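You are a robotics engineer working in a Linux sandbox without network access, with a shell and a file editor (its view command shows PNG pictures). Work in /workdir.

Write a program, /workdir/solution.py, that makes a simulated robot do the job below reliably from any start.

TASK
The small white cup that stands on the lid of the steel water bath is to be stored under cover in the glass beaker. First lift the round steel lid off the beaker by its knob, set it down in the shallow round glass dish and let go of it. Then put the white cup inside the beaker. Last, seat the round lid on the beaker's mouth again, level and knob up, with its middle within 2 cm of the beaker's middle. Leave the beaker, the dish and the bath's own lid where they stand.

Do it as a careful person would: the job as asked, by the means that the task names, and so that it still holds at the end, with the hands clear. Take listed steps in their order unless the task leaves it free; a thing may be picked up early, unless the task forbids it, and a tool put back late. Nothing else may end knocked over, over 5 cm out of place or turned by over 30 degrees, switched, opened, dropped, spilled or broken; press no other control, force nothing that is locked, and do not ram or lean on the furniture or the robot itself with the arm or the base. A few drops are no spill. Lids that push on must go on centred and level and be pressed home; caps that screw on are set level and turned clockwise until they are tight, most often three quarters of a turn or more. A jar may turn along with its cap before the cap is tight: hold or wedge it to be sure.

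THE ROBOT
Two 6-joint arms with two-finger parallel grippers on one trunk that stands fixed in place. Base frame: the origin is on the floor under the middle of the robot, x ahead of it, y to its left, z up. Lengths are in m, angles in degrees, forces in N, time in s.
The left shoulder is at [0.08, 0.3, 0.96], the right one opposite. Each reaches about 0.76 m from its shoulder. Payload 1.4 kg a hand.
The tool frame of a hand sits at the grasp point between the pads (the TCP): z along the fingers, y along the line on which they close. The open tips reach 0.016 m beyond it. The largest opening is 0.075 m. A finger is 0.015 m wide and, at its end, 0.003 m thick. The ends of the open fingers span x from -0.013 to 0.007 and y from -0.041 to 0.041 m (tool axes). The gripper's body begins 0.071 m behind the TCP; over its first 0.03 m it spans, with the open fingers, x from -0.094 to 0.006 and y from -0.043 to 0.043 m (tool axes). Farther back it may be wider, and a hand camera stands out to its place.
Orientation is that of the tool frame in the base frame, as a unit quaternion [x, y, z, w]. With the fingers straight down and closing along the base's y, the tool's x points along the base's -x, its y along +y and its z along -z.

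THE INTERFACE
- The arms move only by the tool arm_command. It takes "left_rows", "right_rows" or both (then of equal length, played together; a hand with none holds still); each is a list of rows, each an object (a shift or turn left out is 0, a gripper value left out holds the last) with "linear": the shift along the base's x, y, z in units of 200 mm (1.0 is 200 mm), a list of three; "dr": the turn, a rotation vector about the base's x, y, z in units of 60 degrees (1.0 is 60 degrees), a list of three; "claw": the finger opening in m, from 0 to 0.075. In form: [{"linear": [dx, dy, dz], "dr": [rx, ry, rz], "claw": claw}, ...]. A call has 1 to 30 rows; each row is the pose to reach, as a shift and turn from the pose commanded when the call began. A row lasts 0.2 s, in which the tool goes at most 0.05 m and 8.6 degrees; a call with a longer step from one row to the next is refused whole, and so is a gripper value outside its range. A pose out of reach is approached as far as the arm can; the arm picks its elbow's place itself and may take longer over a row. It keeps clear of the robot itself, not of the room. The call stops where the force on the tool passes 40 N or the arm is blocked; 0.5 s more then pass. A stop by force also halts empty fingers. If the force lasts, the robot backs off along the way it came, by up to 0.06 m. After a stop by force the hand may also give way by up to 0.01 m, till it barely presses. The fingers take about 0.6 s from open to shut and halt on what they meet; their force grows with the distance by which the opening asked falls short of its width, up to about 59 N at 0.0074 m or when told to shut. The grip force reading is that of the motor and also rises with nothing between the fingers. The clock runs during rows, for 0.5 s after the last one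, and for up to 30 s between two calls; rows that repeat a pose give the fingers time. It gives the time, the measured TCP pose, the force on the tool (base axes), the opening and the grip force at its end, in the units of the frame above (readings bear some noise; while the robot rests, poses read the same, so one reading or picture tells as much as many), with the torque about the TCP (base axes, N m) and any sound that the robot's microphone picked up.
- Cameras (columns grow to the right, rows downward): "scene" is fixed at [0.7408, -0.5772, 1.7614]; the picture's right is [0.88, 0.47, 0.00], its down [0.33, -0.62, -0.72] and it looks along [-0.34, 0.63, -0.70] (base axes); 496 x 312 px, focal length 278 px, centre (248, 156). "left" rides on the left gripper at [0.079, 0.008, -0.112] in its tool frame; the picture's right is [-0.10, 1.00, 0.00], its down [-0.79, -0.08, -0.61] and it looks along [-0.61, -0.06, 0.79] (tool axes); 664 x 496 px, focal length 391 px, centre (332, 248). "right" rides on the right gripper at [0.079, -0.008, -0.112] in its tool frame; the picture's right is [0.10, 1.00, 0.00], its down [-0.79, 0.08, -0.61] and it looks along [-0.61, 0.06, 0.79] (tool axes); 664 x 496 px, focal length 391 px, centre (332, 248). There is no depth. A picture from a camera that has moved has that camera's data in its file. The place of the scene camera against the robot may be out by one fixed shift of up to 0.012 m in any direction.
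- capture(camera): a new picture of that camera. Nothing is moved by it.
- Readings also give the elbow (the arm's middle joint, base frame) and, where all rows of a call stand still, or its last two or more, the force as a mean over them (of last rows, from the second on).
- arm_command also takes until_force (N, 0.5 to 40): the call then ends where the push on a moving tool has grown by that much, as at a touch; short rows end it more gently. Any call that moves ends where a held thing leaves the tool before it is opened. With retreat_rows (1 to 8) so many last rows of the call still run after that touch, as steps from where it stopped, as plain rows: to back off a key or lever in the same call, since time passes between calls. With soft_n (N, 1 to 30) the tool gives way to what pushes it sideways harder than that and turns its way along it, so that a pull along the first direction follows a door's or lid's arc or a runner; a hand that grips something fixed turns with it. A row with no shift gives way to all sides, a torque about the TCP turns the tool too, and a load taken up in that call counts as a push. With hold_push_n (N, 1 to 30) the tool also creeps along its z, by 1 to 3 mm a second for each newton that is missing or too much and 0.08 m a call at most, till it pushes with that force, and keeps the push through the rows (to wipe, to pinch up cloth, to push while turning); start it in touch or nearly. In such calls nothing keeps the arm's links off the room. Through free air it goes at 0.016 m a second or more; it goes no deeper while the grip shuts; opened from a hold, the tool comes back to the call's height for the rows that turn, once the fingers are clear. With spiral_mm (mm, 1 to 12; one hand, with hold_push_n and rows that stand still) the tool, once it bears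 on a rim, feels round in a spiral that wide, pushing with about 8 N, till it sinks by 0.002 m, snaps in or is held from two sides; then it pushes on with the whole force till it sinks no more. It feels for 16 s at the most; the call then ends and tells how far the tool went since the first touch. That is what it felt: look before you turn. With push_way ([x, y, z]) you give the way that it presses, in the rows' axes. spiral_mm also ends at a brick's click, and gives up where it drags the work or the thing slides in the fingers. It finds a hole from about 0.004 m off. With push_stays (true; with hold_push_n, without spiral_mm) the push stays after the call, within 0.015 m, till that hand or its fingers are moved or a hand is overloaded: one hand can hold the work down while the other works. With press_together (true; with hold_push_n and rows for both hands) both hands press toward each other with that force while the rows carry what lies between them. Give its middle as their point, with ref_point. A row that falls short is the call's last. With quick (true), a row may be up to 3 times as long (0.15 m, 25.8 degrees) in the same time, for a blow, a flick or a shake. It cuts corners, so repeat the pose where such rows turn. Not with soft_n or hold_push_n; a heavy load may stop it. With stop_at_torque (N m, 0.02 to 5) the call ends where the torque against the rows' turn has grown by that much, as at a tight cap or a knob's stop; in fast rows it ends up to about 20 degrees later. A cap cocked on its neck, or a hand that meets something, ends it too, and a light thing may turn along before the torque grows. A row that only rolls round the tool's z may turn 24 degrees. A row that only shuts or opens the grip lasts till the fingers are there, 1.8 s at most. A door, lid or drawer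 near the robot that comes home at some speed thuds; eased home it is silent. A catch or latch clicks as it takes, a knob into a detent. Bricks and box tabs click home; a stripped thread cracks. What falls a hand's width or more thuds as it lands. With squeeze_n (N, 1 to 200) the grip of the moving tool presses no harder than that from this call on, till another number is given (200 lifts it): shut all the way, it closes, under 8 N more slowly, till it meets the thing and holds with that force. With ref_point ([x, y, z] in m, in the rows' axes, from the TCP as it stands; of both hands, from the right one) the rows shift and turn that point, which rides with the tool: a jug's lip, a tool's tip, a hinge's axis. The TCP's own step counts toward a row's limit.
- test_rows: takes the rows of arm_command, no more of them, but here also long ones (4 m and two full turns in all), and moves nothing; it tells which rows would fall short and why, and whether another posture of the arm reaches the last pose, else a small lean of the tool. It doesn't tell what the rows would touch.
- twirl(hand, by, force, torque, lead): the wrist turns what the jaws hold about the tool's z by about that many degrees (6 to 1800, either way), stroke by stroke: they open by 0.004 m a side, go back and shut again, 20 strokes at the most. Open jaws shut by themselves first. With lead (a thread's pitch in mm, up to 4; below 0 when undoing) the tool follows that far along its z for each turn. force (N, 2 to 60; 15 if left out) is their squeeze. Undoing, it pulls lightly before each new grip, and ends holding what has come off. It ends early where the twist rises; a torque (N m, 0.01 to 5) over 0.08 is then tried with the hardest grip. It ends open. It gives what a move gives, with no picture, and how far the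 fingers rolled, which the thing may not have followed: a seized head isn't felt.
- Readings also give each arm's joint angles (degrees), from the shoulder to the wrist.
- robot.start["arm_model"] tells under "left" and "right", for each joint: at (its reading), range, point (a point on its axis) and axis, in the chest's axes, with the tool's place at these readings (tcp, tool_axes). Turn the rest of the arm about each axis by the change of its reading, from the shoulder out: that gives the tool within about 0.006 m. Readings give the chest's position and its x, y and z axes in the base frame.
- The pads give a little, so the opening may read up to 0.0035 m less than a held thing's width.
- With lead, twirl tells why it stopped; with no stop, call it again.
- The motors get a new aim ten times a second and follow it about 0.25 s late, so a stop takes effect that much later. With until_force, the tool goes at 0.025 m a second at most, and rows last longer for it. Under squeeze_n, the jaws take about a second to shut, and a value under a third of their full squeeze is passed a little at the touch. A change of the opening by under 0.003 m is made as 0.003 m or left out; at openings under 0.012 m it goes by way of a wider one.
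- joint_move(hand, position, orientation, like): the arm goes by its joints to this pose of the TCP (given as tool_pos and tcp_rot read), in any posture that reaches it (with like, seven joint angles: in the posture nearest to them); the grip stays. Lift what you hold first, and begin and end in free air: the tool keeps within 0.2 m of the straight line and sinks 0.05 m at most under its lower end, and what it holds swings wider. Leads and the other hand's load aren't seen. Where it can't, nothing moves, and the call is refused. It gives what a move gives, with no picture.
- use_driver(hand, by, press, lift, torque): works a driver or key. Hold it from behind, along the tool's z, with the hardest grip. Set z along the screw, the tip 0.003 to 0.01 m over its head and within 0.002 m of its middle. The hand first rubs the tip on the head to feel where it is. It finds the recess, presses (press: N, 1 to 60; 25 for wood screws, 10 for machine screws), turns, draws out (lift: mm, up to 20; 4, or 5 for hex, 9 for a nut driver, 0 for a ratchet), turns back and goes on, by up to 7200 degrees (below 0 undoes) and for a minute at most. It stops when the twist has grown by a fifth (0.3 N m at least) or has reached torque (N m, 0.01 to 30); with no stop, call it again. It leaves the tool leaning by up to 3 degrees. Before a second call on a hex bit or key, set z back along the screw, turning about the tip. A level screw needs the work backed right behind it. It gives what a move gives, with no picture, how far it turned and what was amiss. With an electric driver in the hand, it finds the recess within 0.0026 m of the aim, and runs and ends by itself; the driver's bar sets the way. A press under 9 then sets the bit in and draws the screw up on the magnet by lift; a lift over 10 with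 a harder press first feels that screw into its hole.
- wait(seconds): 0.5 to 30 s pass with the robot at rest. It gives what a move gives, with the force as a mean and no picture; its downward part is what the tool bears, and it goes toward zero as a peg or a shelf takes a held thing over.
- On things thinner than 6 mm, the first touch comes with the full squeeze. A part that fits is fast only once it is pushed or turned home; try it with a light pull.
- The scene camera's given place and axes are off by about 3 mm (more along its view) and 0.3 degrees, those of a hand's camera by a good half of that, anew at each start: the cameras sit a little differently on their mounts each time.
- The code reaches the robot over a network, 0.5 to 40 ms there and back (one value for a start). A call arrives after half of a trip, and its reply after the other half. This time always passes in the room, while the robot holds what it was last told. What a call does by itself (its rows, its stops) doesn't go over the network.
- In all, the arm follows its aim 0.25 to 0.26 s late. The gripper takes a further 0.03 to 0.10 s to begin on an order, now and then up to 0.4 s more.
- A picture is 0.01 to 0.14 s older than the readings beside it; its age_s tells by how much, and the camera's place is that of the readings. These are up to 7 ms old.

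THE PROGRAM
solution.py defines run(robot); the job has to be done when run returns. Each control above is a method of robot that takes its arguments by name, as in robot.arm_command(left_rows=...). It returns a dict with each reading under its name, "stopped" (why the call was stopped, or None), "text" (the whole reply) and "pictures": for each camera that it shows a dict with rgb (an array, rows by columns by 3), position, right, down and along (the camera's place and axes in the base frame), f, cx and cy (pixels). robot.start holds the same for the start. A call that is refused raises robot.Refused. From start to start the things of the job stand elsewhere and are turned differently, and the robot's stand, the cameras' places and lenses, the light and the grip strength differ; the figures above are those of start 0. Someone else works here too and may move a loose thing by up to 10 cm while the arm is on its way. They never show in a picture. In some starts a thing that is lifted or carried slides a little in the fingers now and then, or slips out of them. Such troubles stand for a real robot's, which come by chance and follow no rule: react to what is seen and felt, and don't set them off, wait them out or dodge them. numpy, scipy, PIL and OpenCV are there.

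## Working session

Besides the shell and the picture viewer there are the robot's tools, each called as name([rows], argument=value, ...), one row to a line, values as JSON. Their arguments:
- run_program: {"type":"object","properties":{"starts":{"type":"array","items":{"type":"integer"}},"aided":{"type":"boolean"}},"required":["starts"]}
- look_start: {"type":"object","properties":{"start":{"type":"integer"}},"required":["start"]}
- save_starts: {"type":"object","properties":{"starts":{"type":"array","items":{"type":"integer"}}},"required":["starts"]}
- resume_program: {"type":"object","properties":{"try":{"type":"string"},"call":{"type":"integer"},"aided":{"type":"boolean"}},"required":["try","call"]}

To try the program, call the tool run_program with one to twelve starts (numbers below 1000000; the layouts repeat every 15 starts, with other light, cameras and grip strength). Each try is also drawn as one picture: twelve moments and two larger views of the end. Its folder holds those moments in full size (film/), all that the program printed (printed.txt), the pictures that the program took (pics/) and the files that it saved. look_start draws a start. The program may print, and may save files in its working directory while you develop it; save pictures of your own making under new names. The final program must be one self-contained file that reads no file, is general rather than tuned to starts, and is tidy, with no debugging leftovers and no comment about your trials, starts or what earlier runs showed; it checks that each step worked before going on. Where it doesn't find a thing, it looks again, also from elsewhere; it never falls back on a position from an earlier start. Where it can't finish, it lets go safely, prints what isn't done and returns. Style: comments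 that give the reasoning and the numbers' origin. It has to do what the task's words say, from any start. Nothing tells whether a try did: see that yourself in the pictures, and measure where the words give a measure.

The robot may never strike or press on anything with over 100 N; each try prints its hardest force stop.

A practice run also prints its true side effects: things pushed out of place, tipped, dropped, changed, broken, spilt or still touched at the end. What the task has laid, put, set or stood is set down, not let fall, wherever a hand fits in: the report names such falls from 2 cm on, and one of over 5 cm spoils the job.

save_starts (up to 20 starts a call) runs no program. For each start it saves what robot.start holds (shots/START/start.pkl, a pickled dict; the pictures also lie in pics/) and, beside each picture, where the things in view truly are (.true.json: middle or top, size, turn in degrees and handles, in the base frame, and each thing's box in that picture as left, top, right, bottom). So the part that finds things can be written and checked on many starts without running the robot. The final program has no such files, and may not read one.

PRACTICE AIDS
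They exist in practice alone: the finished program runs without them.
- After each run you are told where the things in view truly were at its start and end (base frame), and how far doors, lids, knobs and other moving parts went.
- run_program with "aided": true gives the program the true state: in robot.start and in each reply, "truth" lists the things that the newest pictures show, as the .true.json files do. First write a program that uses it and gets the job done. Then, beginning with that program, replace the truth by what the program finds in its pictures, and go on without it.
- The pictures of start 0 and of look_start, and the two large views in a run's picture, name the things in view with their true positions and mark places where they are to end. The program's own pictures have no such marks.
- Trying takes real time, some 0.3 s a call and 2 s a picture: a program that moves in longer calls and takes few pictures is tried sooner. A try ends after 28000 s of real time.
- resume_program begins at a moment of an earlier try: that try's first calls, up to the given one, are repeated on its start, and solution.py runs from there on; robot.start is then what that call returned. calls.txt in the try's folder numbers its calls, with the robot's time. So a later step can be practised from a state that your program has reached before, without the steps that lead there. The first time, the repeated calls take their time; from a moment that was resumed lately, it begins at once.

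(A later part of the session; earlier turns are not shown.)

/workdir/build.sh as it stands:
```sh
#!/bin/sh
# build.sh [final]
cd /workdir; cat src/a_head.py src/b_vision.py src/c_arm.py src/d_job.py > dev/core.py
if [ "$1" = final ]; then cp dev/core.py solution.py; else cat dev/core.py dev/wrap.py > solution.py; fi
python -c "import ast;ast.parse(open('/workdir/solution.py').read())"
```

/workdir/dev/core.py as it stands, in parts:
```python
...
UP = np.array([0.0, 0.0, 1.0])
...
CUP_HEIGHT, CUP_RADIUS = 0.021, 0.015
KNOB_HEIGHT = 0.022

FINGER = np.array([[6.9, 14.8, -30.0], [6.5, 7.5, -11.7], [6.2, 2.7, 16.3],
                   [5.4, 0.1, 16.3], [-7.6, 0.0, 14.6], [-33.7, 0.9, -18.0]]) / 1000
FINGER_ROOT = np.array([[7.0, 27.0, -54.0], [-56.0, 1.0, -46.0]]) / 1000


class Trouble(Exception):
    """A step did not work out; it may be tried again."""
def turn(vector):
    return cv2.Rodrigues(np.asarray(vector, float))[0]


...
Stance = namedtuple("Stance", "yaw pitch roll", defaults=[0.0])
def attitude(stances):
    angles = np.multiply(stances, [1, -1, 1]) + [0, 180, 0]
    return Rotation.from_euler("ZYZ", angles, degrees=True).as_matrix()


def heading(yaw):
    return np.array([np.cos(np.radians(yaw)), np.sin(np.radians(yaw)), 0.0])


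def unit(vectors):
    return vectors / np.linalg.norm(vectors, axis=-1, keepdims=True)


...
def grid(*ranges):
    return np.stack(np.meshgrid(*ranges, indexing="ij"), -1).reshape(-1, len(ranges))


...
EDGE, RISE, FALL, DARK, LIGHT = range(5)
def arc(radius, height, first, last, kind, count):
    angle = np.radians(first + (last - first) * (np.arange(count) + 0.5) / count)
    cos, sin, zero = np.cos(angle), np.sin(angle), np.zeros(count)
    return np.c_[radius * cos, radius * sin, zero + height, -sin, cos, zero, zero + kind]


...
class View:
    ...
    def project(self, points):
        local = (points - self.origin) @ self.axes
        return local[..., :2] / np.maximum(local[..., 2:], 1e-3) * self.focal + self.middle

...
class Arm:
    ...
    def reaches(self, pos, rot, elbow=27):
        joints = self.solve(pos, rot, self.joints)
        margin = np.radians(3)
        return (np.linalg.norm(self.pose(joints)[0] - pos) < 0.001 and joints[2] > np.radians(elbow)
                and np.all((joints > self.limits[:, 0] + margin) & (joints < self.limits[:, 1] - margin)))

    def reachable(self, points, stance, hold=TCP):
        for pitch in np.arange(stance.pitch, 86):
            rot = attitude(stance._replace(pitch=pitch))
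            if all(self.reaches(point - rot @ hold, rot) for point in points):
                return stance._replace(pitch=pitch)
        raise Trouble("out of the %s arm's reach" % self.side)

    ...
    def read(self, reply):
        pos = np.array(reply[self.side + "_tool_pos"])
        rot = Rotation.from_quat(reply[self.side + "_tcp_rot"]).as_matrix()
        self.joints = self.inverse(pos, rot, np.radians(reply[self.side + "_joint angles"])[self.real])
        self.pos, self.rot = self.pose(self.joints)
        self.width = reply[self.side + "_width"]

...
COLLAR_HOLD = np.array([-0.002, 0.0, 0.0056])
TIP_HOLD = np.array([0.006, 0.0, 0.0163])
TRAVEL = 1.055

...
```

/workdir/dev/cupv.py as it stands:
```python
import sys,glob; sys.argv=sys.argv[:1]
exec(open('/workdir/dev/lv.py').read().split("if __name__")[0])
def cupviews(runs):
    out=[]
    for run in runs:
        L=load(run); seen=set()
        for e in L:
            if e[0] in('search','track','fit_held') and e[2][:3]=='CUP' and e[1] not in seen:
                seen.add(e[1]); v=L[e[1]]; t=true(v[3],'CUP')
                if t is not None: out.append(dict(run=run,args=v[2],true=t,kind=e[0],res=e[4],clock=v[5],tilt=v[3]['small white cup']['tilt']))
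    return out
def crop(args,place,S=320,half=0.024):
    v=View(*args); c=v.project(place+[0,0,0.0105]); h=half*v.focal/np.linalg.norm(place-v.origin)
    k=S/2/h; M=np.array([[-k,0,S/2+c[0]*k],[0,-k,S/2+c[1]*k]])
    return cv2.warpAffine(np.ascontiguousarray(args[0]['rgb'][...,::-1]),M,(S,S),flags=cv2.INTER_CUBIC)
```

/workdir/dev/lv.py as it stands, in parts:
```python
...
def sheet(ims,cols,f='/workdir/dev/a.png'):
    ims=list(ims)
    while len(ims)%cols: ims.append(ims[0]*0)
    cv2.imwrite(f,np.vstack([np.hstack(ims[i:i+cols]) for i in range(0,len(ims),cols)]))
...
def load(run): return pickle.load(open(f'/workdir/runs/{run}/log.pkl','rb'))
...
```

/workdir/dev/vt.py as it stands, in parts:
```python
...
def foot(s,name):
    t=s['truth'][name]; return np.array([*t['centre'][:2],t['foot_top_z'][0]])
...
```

View /workdir/dev/a.png

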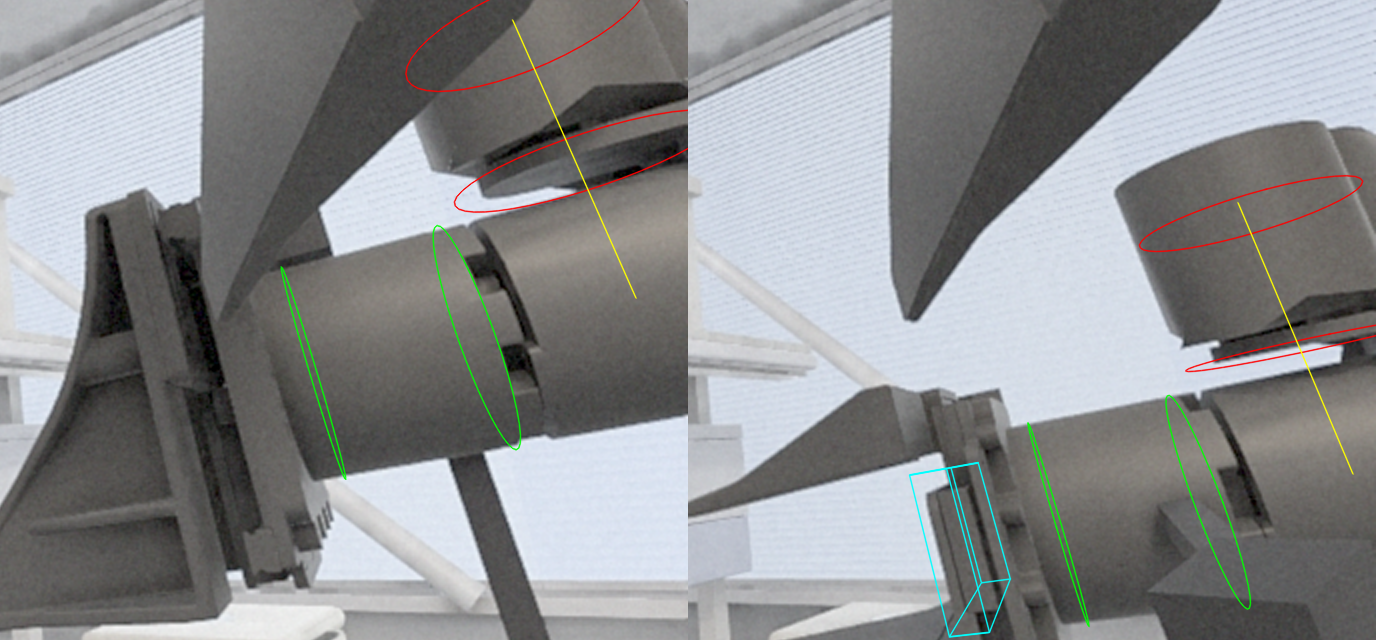

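```bash
cd /workdir && cat > src/c_plan.py <<'E'

def rod(start, end):
    return np.linspace(start, end, int(np.linalg.norm(np.subtract(end, start)) / 0.007) + 2)


def box_gap(points, low, high):
    beyond = np.maximum(np.float32(low) - points, points - np.float32(high))
    return np.linalg.norm(np.maximum(beyond, 0), axis=-1) + np.minimum(beyond.max(-1), 0)


SECTIONS = np.array([[-62, -90, 27], [-54, -88, 27], [-44, -66, 22], [-30, -46, 14.8], [-12, -29, 7.5],
                     [16.3, -6.5, 2.7]]) / 1000
FINGER_BACK = 0.0066
WRIST = np.array([-0.044, 0.0, -0.166])

BATH_BOX = np.array([[-0.098, -0.36, -0.3], [0.45, 0.071, 0.0]])
FIXTURES = np.vstack([np.c_[HANDLE_ROD, np.full(len(HANDLE_ROD), HANDLE_RADIUS)],
                      rod([0.01, 0.103, 0.101, 0.013], [0.075, 0.103, 0.101, 0.013])[::2],
                      rod([0.045, 0.103, 0.115, 0.013], [0.045, 0.103, 0.22, 0.013])[::2]])
OPEN_PLACE = np.array([0.03, 0.038, 0.0])

Plan = namedtuple("Plan", "stance width hold start way stroke room")


class Planner:
    """Works in the frame of the handle's left foot."""

    WAYS = np.array([[0.09, 0.0], [0.09, 0.02], [0.09, 0.045], [0.09, 0.08], [0.05, 0.05], [0.05, 0.08]])

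    def __init__(self, arm, foot, cup):
        self.arm, self.foot, self.cup = arm, foot, cup - foot
        self.camera = arm.eye - 0.012 * arm.eye_axes[:, 2]
        rim = arc(CUP_RADIUS - 0.002, CUP_HEIGHT - 0.002, 0, 360, EDGE, 14)[:, :3]
        self.cup_rim = np.c_[self.cup + np.vstack([rim, rim * [0.85, 0.85, 0.5]]), np.full(28, 0.002)]

    def gap(self, pos, rots, width, balls):
        local = np.float32((balls[:, :3] - pos[:, None]) @ rots)
        x, y, z = np.moveaxis(local, -1, 0)
        edge, thick = (np.interp(z, SECTIONS[:, 0], SECTIONS[:, i]) for i in (1, 2))
        outward = np.abs(y) - width / 2
        gaps = [np.maximum.reduce([x - FINGER_BACK, 0.75 * (edge - x), -outward, 0.93 * (outward - thick),
                                   z - SECTIONS[-1, 0], -0.071 - z]),
                box_gap(local, [-0.094, -0.043, -0.09], [0.006, 0.043, -0.068]),
                box_gap(local, [-0.02, width / 2 - 0.045, -0.071], [0.006, width / 2, -0.056]),
                box_gap(local, [-0.09, -width / 2, -0.071], [-0.068, 0.045 - width / 2, -0.056]),
                np.maximum(np.hypot(x - WRIST[0], y) - 0.029, z + 0.08),
                np.linalg.norm(local - self.camera, axis=-1) - 0.016,
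                np.linalg.norm(balls[:, :3] - (pos + rots @ WRIST + 0.065 * UP)[:, None], axis=-1) - 0.038]
        return (np.minimum.reduce(gaps) - balls[:, 3]).min(1)

    def room(self, pos, rots, width):
        corners = [[x, side * (width / 2 + thick), z, -0.003] for z, edge, thick in SECTIONS
                   for x in (edge, FINGER_BACK) for side in (1, -1)]
        stalk = np.linspace(np.r_[self.camera, 0.016], np.r_[WRIST[0], 0, -0.13, 0], 5)
        balls = np.vstack([corners, stalk, grid([-0.094, 0.006], [-0.043, 0.043], [-0.09], [0])])
        rooms = []
        for first in range(0, len(pos), 200):
            some = pos[first:first + 200], rots[first:first + 200]
            bath = box_gap(np.float32(some[0][:, None] + balls[:, :3] @ some[1].mT), *BATH_BOX) - balls[:, 3]
            rooms.append(np.minimum(bath.min(1), self.gap(*some, width, FIXTURES)))
        return np.concatenate(rooms)

    def room_along(self, pos, rots, width, shifts):
        return np.min([self.room(pos + share * shifts, rots, width) for share in np.arange(1, 7) / 6], 0)

    def way_in(self, pos, rots, width, stroke):
        back = -unit(rots[:, :, 2] * [1, 1, 0])
        ways = np.array([length * back + rise * UP for length, rise in self.WAYS])
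        rooms = []
        for way in ways:
            room = np.minimum(*(self.room_along(start, rots, width, way) for start in (pos, pos + stroke)))
            room = np.minimum(room, self.room_along(pos + way, rots, width, PORCH))
            for share in (0.1, 0.2, 0.35):
                room = np.minimum(room, self.gap(pos + share * way, rots, width, self.cup_rim) + 0.006)
            sees = (pos + way + rots @ self.arm.eye)[:, 2] > 0.035
            rooms.append(np.where(sees & self.arm.within_reach(self.foot + pos + way, rots), room, -1))
        best = np.argmax(rooms, 0), np.arange(len(pos))
        return ways[best], np.array(rooms)[best]

    def shortlist(self, stances, holds, starts, width, cost):
        rots = attitude(stances)
        pos = self.cup + starts - np.einsum("nij,nj->ni", rots, holds)
        keep = np.flatnonzero(self.arm.within_reach(self.foot + pos, rots))
        room = self.room(pos[keep], rots[keep], width)
        best = np.argsort(cost[keep] - np.minimum(room, 0.012))[:150]
        keep = keep[best]
        return keep, pos[keep], rots[keep], room[best]

    def grip(self):
        stances, width = grid(np.arange(-60, 21, 4), np.arange(56, 93, 2), np.arange(-10, 26, 5)), 0.039
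        holds = np.tile(TIP_HOLD, (len(stances), 1))
        starts = 0.005 * heading(stances[:, 0]) + 0.011 * UP
        cost = np.abs(stances - [0, 56, 0]) @ [2e-5, 1e-4, 1e-4]
        keep, pos, rots, room = self.shortlist(stances, holds, starts, width, cost)
        ways, way_room = self.way_in(pos, rots, width, 0)
        room = np.minimum(room, way_room)
        best = np.argmin(cost[keep] - np.minimum(room, 0.012))
        return Plan(Stance(*stances[keep[best]]), width, TIP_HOLD, starts[keep[best]], ways[best], None, room[best])

    def pushes(self, width, bearing, height):
        stances = grid(np.arange(-60, 26, 5), np.arange(60, 93, 2), [10, 20, 30, 45, 60, 90])
        stances = stances[np.abs(stances[:, 0] - bearing) <= 100]
        along = heading(bearing)
        tips = grid([SECTIONS[-1, 1], FINGER_BACK], [-width / 2 - 0.0027] + [0.0027] * (width == 0), [0.0163])
        holds = tips[np.argmax((along - UP) @ attitude(stances) @ tips.T, 1)]
        starts = 0.002 * heading(stances[:, 0]) - (CUP_RADIUS + 0.005) * along + height * UP
        keep, pos, rots, room = self.shortlist(stances, holds, starts, width, np.zeros(len(stances)))
        room = np.minimum(room, self.gap(pos, rots, width, self.cup_rim) + 0.006)
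        lengths = np.arange(0.012, 0.101, 0.004)
        rooms = np.minimum.accumulate([room] + [self.room(pos + s * along, rots, width) for s in lengths])[1:]
        left = np.linalg.norm((self.cup + (lengths[:, None] - 0.005) * along - OPEN_PLACE) * [0.4, 1, 0], axis=1)
        gain = np.linalg.norm((self.cup - OPEN_PLACE) * [0.4, 1, 0]) - left
        worth = gain[:, None] + 8 * np.minimum(rooms, 0.005) + np.minimum(rooms, 0.01)
        length = np.argmax(worth, 0)
        top = np.argsort(-worth.max(0))[:25]
        strokes = lengths[length[top], None] * along
        ways, way_room = self.way_in(pos[top], rots[top], width, strokes)
        room = np.minimum(rooms[length[top], top], way_room)
        worth = gain[length[top]] + 8 * np.minimum(room, 0.005) + np.minimum(room, 0.01)
        best = np.argmax(worth)
        index = keep[top[best]]
        return worth[best], Plan(Stance(*stances[index]), width, holds[index], starts[index], ways[best],
                                 strokes[best], room[best])

    def plan(self):
        grip = self.grip()
        if grip.room > 0.005:
            return grip
        _, push = max((self.pushes(width, bearing, height) for width in (0.0, 0.075) for bearing in (90, 60, 35)
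                       for height in (0.011, 0.016)), key=lambda option: option[0])
        return push if push.room > grip.room else grip
E
python - <<'E'
p='/workdir/src/a_head.py'; t=open(p).read()
t=t.replace('''    return np.array([np.cos(np.radians(yaw)), np.sin(np.radians(yaw)), 0.0])''','''    return np.stack([np.cos(np.radians(yaw)), np.sin(np.radians(yaw)), np.zeros(np.shape(yaw))], -1)''')
t=t.replace('''KNOB_HEIGHT = 0.022
''','''KNOB_HEIGHT = 0.022
HANDLE_RADIUS = 0.004
HANDLE_ROD = np.array([[0, 0, z] for z in (4, 9, 14, 19, 24, 28.5)] + [[0, -1, 33], [0, -3.5, 37], [0, -7.5, 39.5]]
                      + [[0, -y, 40.5] for y in range(12, 74, 8)]) / 1000
HANDLE_ROD = np.vstack([HANDLE_ROD, HANDLE_ROD[::-1] * [1, -1, 1] - [0, 0.148, 0]])
TIP_HOLD = np.array([0.006, 0.0, 0.0163])
PORCH = np.array([-0.08, 0.0, 0.02])
''')
open(p,'w').write(t)
p='/workdir/src/c_arm.py'; t=open(p).read()
t=t.replace('''    def reachable(self''','''    def within_reach(self, pos, rots):
        wrist = pos + self.anchor + rots @ WRIST - self.pivots[0]
        outward, fingers = unit(wrist * [1, 1, 0]), rots[:, :, 2]
        last_link = unit(outward * np.sum(outward * fingers, 1, keepdims=True) + fingers * UP)
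        shoulder = 0.02 * outward + (self.pivots[1] - self.pivots[0]) * UP
        return np.linalg.norm(wrist - 0.074 * last_link - shoulder, axis=1) < 0.506

    def reachable(self''')
open(p,'w').write(t)
p='/workdir/src/d_job.py'; t=open(p).read()
t=t.replace('TIP_HOLD = np.array([0.006, 0.0, 0.0163])\n','')
open(p,'w').write(t)
E
sed -i 's#src/c_arm.py src/d_job.py#src/c_arm.py src/c_plan.py src/d_job.py#' build.sh; ./build.sh
cat > dev/sim.py <<'E'
import pickle,sys,time
exec(open('/workdir/dev/core.py').read())
class R0: start=pickle.load(open('/workdir/shots/0/start.pkl','rb'))
l=Arm(R0,'left')
first=np.array([[.619,.335,1.187],[.569,.385,1.187],[.619,.235,1.187],[.569,.435,1.187]][int(sys.argv[1])]); foot=first+[-.024,-.035,0]
C=eval(sys.argv[2]) if len(sys.argv)>2 else [(0,0),(-57,-16),(-45,-60),(-5,-78),(5,-60),(21,-76),(31,-76),(45,-66),(46,-38),(55,-20),(58,-55),(70,-40)]
for d in C:
    c=first+np.r_[d,0]/1e3; o=''; t=time.time()
    for k in range(5):
        p=Planner(l,foot,c).plan(); rot=attitude(p.stance)
        o+=' (%d,%d) %d,%d,%d%s r%.0f w%s%s'%(*((c-first)[:2]*1e3).round(),*p.stance,'o' if p.width>.05 else '',p.room*1e3,(np.hypot(*p.way[:2])*100).round().astype(int).__str__()+'/'+str(int(p.way[2]*1e3)),'' if l.reaches(c+p.start-rot@p.hold,rot) else ' UNREACH')
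        if p.stroke is None: o+=' GRIP'; break
        o+=' push%d>'%np.degrees(np.arctan2(p.stroke[1],p.stroke[0])).round(); c=c+p.stroke-.005*unit(p.stroke)
    print(o,'%.0fs'%(time.time()-t),flush=True)
E
python dev/sim.py 0 > dev/g.txt 2>&1 & python dev/sim.py 1 > dev/r.txt 2>&1; wait; cat dev/g.txt; echo; cat dev/r.txt; python - <<'E'
exec(open('/workdir/dev/feas.py').read().split("if __name__")[0])
for e in (16,20,27): print(e,np.sqrt(L23**2+L34**2+2*L23*L34*np.cos(np.radians(e))))
for e in (16,20,27,40):
    j=np.radians([0,30,e,0,90,0]); rot,shift,P=np.eye(3),np.zeros(3),[]
    for pv,ax,an in zip(l.pivots,l.axes,j-l.zero):
        P.append(rot@pv+shift); rot=rot@turn(ax*an); shift=P[-1]-rot@pv
    print(e,np.linalg.norm(P[3]-P[1]))
E
```

```text
 (0,0) -20,78,5 r9 w9/80 GRIP 1s
 (-57,-16) 0,60,0 r11 w9/45 GRIP 1s
 (-45,-60) 12,74,0 r10 w9/80 GRIP 1s
 (-5,-78) 20,80,90o r5 w9/0 push90> (-5,-23) -8,82,20 r-0 w9/80 GRIP 14s
 (5,-60) 15,80,90o r7 w9/20 push90> (5,-25) 15,78,90o r2 w9/0 push90> (5,-18) -45,86,10 r-0 w9/80 push35> (21,-7) -24,80,10 r6 w9/80 GRIP 23s
 (21,-76) 5,78,90o r5 w9/0 push90> (21,-25) 10,84,90o r1 w9/0 push90> (21,-18) -35,82,10 r5 w9/80 push35> (37,-7) -30,80,20 r9 w9/80 push60> (40,-1) -25,84,20 r10 w9/80 push60> 41s
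 (31,-76) 0,78,90o r5 w9/20 push90> (31,-33) 5,82,90o r4 w9/0 push60> (35,-27) -40,86,10 r3 w9/80 push35> (44,-21) -35,86,10 r5 w9/80 push35> (49,-17) -35,86,20 r6 w9/80 push35> 46s
 (45,-66) -10,82,90o r5 w9/0 push90> (45,-47) -5,82,90o r5 w9/0 push60> (49,-41) -5,84,90o r2 w9/0 push60> (52,-35) -5,80,90o r-3 w9/0 push60> (56,-29) 0,78,90o r-6 w9/20 push90> 44s
 (46,-38) -5,84,90o r0 w9/0 push90> (46,-31) 0,86,90o r-1 w9/0 push60> (50,-25) -35,86,10 r3 w9/80 push35> (55,-21) -35,82,30 r-1 w9/80 push35> (68,-12) -30,80,45 r3 w9/45 push35> 46s
 (55,-20) -35,86,20 r-1 w9/80 push35> (64,-14) -30,84,30 r4 w9/80 push35> (70,-10) -30,80,45 r3 w9/45 push35> (75,-6) -45,76,90 r3 w9/0 push35> (81,-2) -25,82,45 r1 w9/45 push35> 44s
 (58,-55) -10,84,90o r-0 w9/0 push35> (64,-51) -10,88,90o r-5 w9/20 push35> (69,-47) 5,76,60 r-10 w9/80 push90> (69,-12) -30,80,45 r4 w9/45 push35> (75,-8) -45,76,90 r3 w9/0 push35> 35s
 (70,-40) -32,86,25 r-10 w9/80 GRIP 9s

 (0,0) -20,78,5 r9 w9/80 GRIP 1s
 (-57,-16) -12,56,0 r11 w9/20 GRIP 1s
 (-45,-60) 12,74,0 r10 w9/80 GRIP 1s
 (-5,-78) 20,80,90o r5 w9/0 push90> (-5,-23) -8,82,20 r-0 w9/80 GRIP 14s
 (5,-60) 15,80,90o r7 w9/20 push90> (5,-25) 15,72,90o r2 w9/0 push90> (5,-18) -45,86,10 r-0 w5/80 push35> (21,-7) -24,78,10 r6 w9/80 GRIP 28s
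 (21,-76) 5,78,90o r5 w9/0 push90> (21,-25) 10,84,90o r1 w9/0 push90> (21,-18) -35,82,10 r5 w9/80 push35> (37,-7) -30,80,20 r9 w9/80 push60> (40,-1) -25,70,20 r10 w9/45 push60> 44s
 (31,-76) 0,78,90o r5 w9/20 push90> (31,-33) 5,82,90o r4 w9/0 push60> (35,-27) -40,86,10 r3 w9/80 push35> (44,-21) -35,82,10 r4 w9/80 push35> (49,-17) -35,86,20 r6 w9/80 push35> 45s
 (45,-66) -10,82,90o r5 w9/0 push90> (45,-47) -5,82,90o r5 w9/0 push60> (49,-41) -5,84,90o r2 w9/0 push60> (52,-35) -5,80,90o r-3 w9/0 push60> (56,-29) 25,74,30o r-6 w9/45 push90> 44s
 (46,-38) -5,84,90o r0 w9/0 push90> (46,-31) 0,86,90o r-1 w9/0 push60> (50,-25) -35,84,10 r2 w9/80 push35> (55,-21) -35,84,20 r-2 w9/80 push35> (64,-15) -35,70,45 r1 w9/20 push35> 47s
 (55,-20) -35,86,20 r-1 w9/80 push35> (64,-14) -35,70,45 r0 w9/20 push35> (70,-10) -30,68,45 r3 w9/20 push35> (75,-6) -30,68,60 r1 w9/0 push60> (79,0) -45,72,90 r1 w9/0 UNREACH push35> 44s
 (58,-55) -10,84,90o r-0 w9/0 push35> (64,-51) 20,74,30o r-4 w9/45 push90> (64,4) -25,76,45 r7 w9/45 push35> (69,8) -20,80,45 r6 w9/45 push35> (75,12) -4,72,25 r4 w9/45 GRIP 41s
 (70,-40) 10,72,30o r-5 w9/45 push60> (88,-10) 25,82,60o r3 w5/50 push90> (88,1) 25,82,60o r2 w5/50 push90> (88,8) 5,82,60o r3 w5/80 push90> (88,15) 10,80,90o r3 w5/80 push90> 44s
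16 0.5113002851773786
20 0.5084824723701166
27 0.5020639216194109
16 0.5162247746287207
20 0.5155563239277836
27 0.5128768132478043
40 0.502840144520865
```

```bash
cd /workdir && sed -i 's/axis=1) < 0.506/axis=1) < 0.512/' src/c_arm.py && ./build.sh && cat > dev/gmap.py <<'E'
import pickle,sys,time
exec(open('/workdir/dev/core.py').read())
class R0: start=pickle.load(open('/workdir/shots/0/start.pkl','rb'))
l=Arm(R0,'left')
first=np.array([[.619,.335,1.187],[.569,.385,1.187],[.619,.235,1.187],[.569,.435,1.187]][int(sys.argv[1])]); foot=first+[-.024,-.035,0]
DX=(-10,0,10,20,30,40,50,60,70); print('   ',' '.join('%-22d'%d for d in DX))
for dy in (10,0,-10,-20,-30):
    o=''
    for dx in DX:
        c=first+np.r_[dx,dy,0]/1e3; P=Planner(l,foot,c); p=P.grip(); rot=attitude(p.stance)[None]; pos=(P.cup+p.start-rot[0]@p.hold)[None]
        h=P.gap(pos,rot,p.width,FIXTURES[:len(HANDLE_ROD)])[0]; r=P.gap(pos,rot,p.width,FIXTURES[len(HANDLE_ROD):])[0]; a=P.room(pos,rot,p.width)[0]
        o+=' %-22s'%('%.0f %d,%d,%d h%.0fr%.0fa%.0f'%(p.room*1e3,*p.stance,h*1e3,r*1e3,a*1e3))
    print('%3d'%dy+o,flush=True)
E
python dev/gmap.py 0 > dev/g.txt 2>&1 & python dev/gmap.py 1 > dev/r.txt 2>&1; wait; cat dev/g.txt; echo; cat dev/r.txt
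```

```text
    -10                    0                      10                     20                     30                     40                     50                     60                     70                    
 10 11 4,66,0 h12r12a12    10 0,66,5 h10r11a10    8 -8,68,15 h10r10a8    8 -8,70,15 h9r8a8      7 -12,84,15 h9r7a7     5 -12,72,25 h5r7a5     2 -12,80,20 h2r5a2     1 -8,78,20 h1r7a1      2 -8,80,25 h2r11a2    
  0 9 -20,74,0 h9r9a9      9 -20,78,5 h9r10a9     10 -20,80,10 h10r10a10 8 -20,76,15 h8r8a8     7 -20,84,15 h7r7a7     4 -20,80,20 h4r7a4     0 -16,78,15 h1r4a1     -1 -12,78,15 h-1r8a-1  0 -12,78,20 h0r11a0   
-10 1 -32,80,0 h1r6a1      4 -28,82,0 h4r4a4      5 -32,82,10 h5r6a5     5 -28,82,10 h6r5a5     3 -24,82,10 h3r5a3     1 -24,80,15 h1r6a1     -1 -24,80,20 h-1r9a-1  -2 -20,80,15 h-2r8a-2  -2 -16,80,15 h-2r11a-2
-20 -1 0,82,20 h-1r68a-1   -3 -36,82,0 h-3r2a-3   -0 -32,82,0 h-0r1a-0   0 -32,82,5 h0r3a0      1 -32,82,10 h1r3a1     -1 -32,84,15 h-0r6a-0  -4 -28,82,10 h-2r5a-2  -5 -24,82,10 h-5r8a-5  -4 -20,80,15 h-3r16a-3
-30 2 -28,68,20 h2r38a2    -0 -24,82,20 h0r43a-0  -6 -8,80,0 h-6r37a-6   -9 -8,72,-5 h-9r24a-9  -7 -32,82,0 h-7r4a-7   -6 -36,84,15 h-6r12a-6 -7 -36,84,20 h-7r12a-7 -7 -32,84,15 h-6r15a-6 -5 -28,84,20 h-5r21a-5

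    -10                    0                      10                     20                     30                     40                     50                     60                     70                    
 10 11 4,66,0 h12r12a12    10 0,66,5 h10r11a10    8 -4,62,15 h8r10a8     8 -8,70,15 h9r8a8      6 -8,64,20 h7r6a6      4 -8,66,20 h4r5a4      3 -8,68,20 h4r4a4      4 -8,70,25 h4r8a4      3 -4,70,20 h4r8a4     
  0 9 -20,74,0 h9r9a9      9 -20,78,5 h9r10a9     10 -20,80,10 h10r10a10 8 -20,76,15 h8r8a8     7 -20,84,15 h7r7a7     4 -20,72,25 h4r6a4     2 -16,70,20 h2r8a2     2 -12,70,15 h2r6a2     2 -12,70,25 h3r13a3   
-10 0 -24,68,-5 h0r3a0     4 -28,82,0 h4r4a4      3 -24,68,5 h3r6a3      5 -28,82,10 h6r5a5     3 -24,82,10 h3r5a3     2 -24,70,20 h2r10a2    0 -24,70,25 h0r9a0     -0 -20,70,20 h1r12a1   -1 -16,70,25 h-1r16a-1
-20 -1 0,82,20 h-1r68a-1   -3 -36,82,0 h-3r2a-3   -1 -32,80,0 h-1r1a-1   1 -36,82,10 h1r3a1     1 -32,82,10 h1r3a1     -1 -32,84,15 h-0r6a-0  -4 -28,80,15 h-4r10a-4 -3 -28,72,25 h-2r13a-2 -2 -24,72,25 h-1r17a-1
-30 2 -28,68,20 h2r38a2    -0 -24,82,20 h0r43a-0  -5 20,62,-5 h-4r44a-4  -4 8,62,-5 h-3r35a-3   -4 -40,84,15 h-4r10a-4 -6 -32,82,0 h-6r1a-6   -7 -32,82,5 h-6r7a-6   -8 -28,82,0 h-6r5a-6   -7 -24,72,25 h-5r21a-5
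```

```bash
cd /workdir && python - <<'E'
exec(open('/workdir/dev/cupv.py').read())
L=load('011_start1'); T={}
for e in L:
    if e[0]=='call':
        for t in e[4].get('truth') or []: T[t['name']]=t
for k in ('rotameter valve','steel bath lid'): print(T[k])
V=[e for e in L if e[0]=='view']; ims=[]
c=np.array([.6217,.3365,0])
def boxl(lo,hi):
    x0,y0,z0=lo;x1,y1,z1=hi
    return np.array([[x0,y0,z0],[x1,y0,z0],[x1,y1,z0],[x0,y1,z0],[x0,y0,z0],[x0,y0,z1],[x1,y0,z1],[x1,y0,z0],[x1,y0,z1],[x1,y1,z1],[x1,y1,z0],[x1,y1,z1],[x0,y1,z1],[x0,y1,z0],[x0,y1,z1],[x0,y0,z1]])
for e in V:
    if round(e[5]) in (15,17):
        v=View(*e[2]); im=np.ascontiguousarray(e[2][0]['rgb'][...,::-1]).copy()
        def D(P,col): cv2.polylines(im,[(v.project(c+P)*16).astype(np.int32)],False,col,1,cv2.LINE_AA,4)
        t=np.linspace(0,6.3,30)
        for x in (-.018,0.0): D(np.c_[0*t+x,.068+.0095*np.cos(t),1.288+.0095*np.sin(t)],(0,0,255))
        D(boxl([.012,.058,1.277],[.034,.078,1.299]),(0,255,0)); D(boxl([-.12,-.39,1.1],[.2,.036,1.185]),(0,255,255)); D(HANDLE_ROD+[-.024,-.035,1.187],(255,0,0))
        ims.append(np.ascontiguousarray(im[::-1,::-1])); print(e[5])
sheet(ims[:2],2)
E
```

```text
{'name': 'rotameter valve', 'centre': [0.61, 0.403, 1.288], 'handles': [[0.608, 0.403, 1.288]], 'moves': 'turns', 'axis': [1.0, 0.0, 0.0], 'pivot': [0.621, 0.403, 1.288], 'now': 0.0, 'shut_open': [0.0, 270.0]}
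{'name': 'steel bath lid', 'centre': [0.614, 0.16, 1.207], 'size': [0.408, 0.207, 0.049], 'yaw': -90.0, 'tilt': 0, 'foot_top_z': [1.183, 1.232], 'handles': [[0.595, 0.226, 1.227]]}
17.4
```

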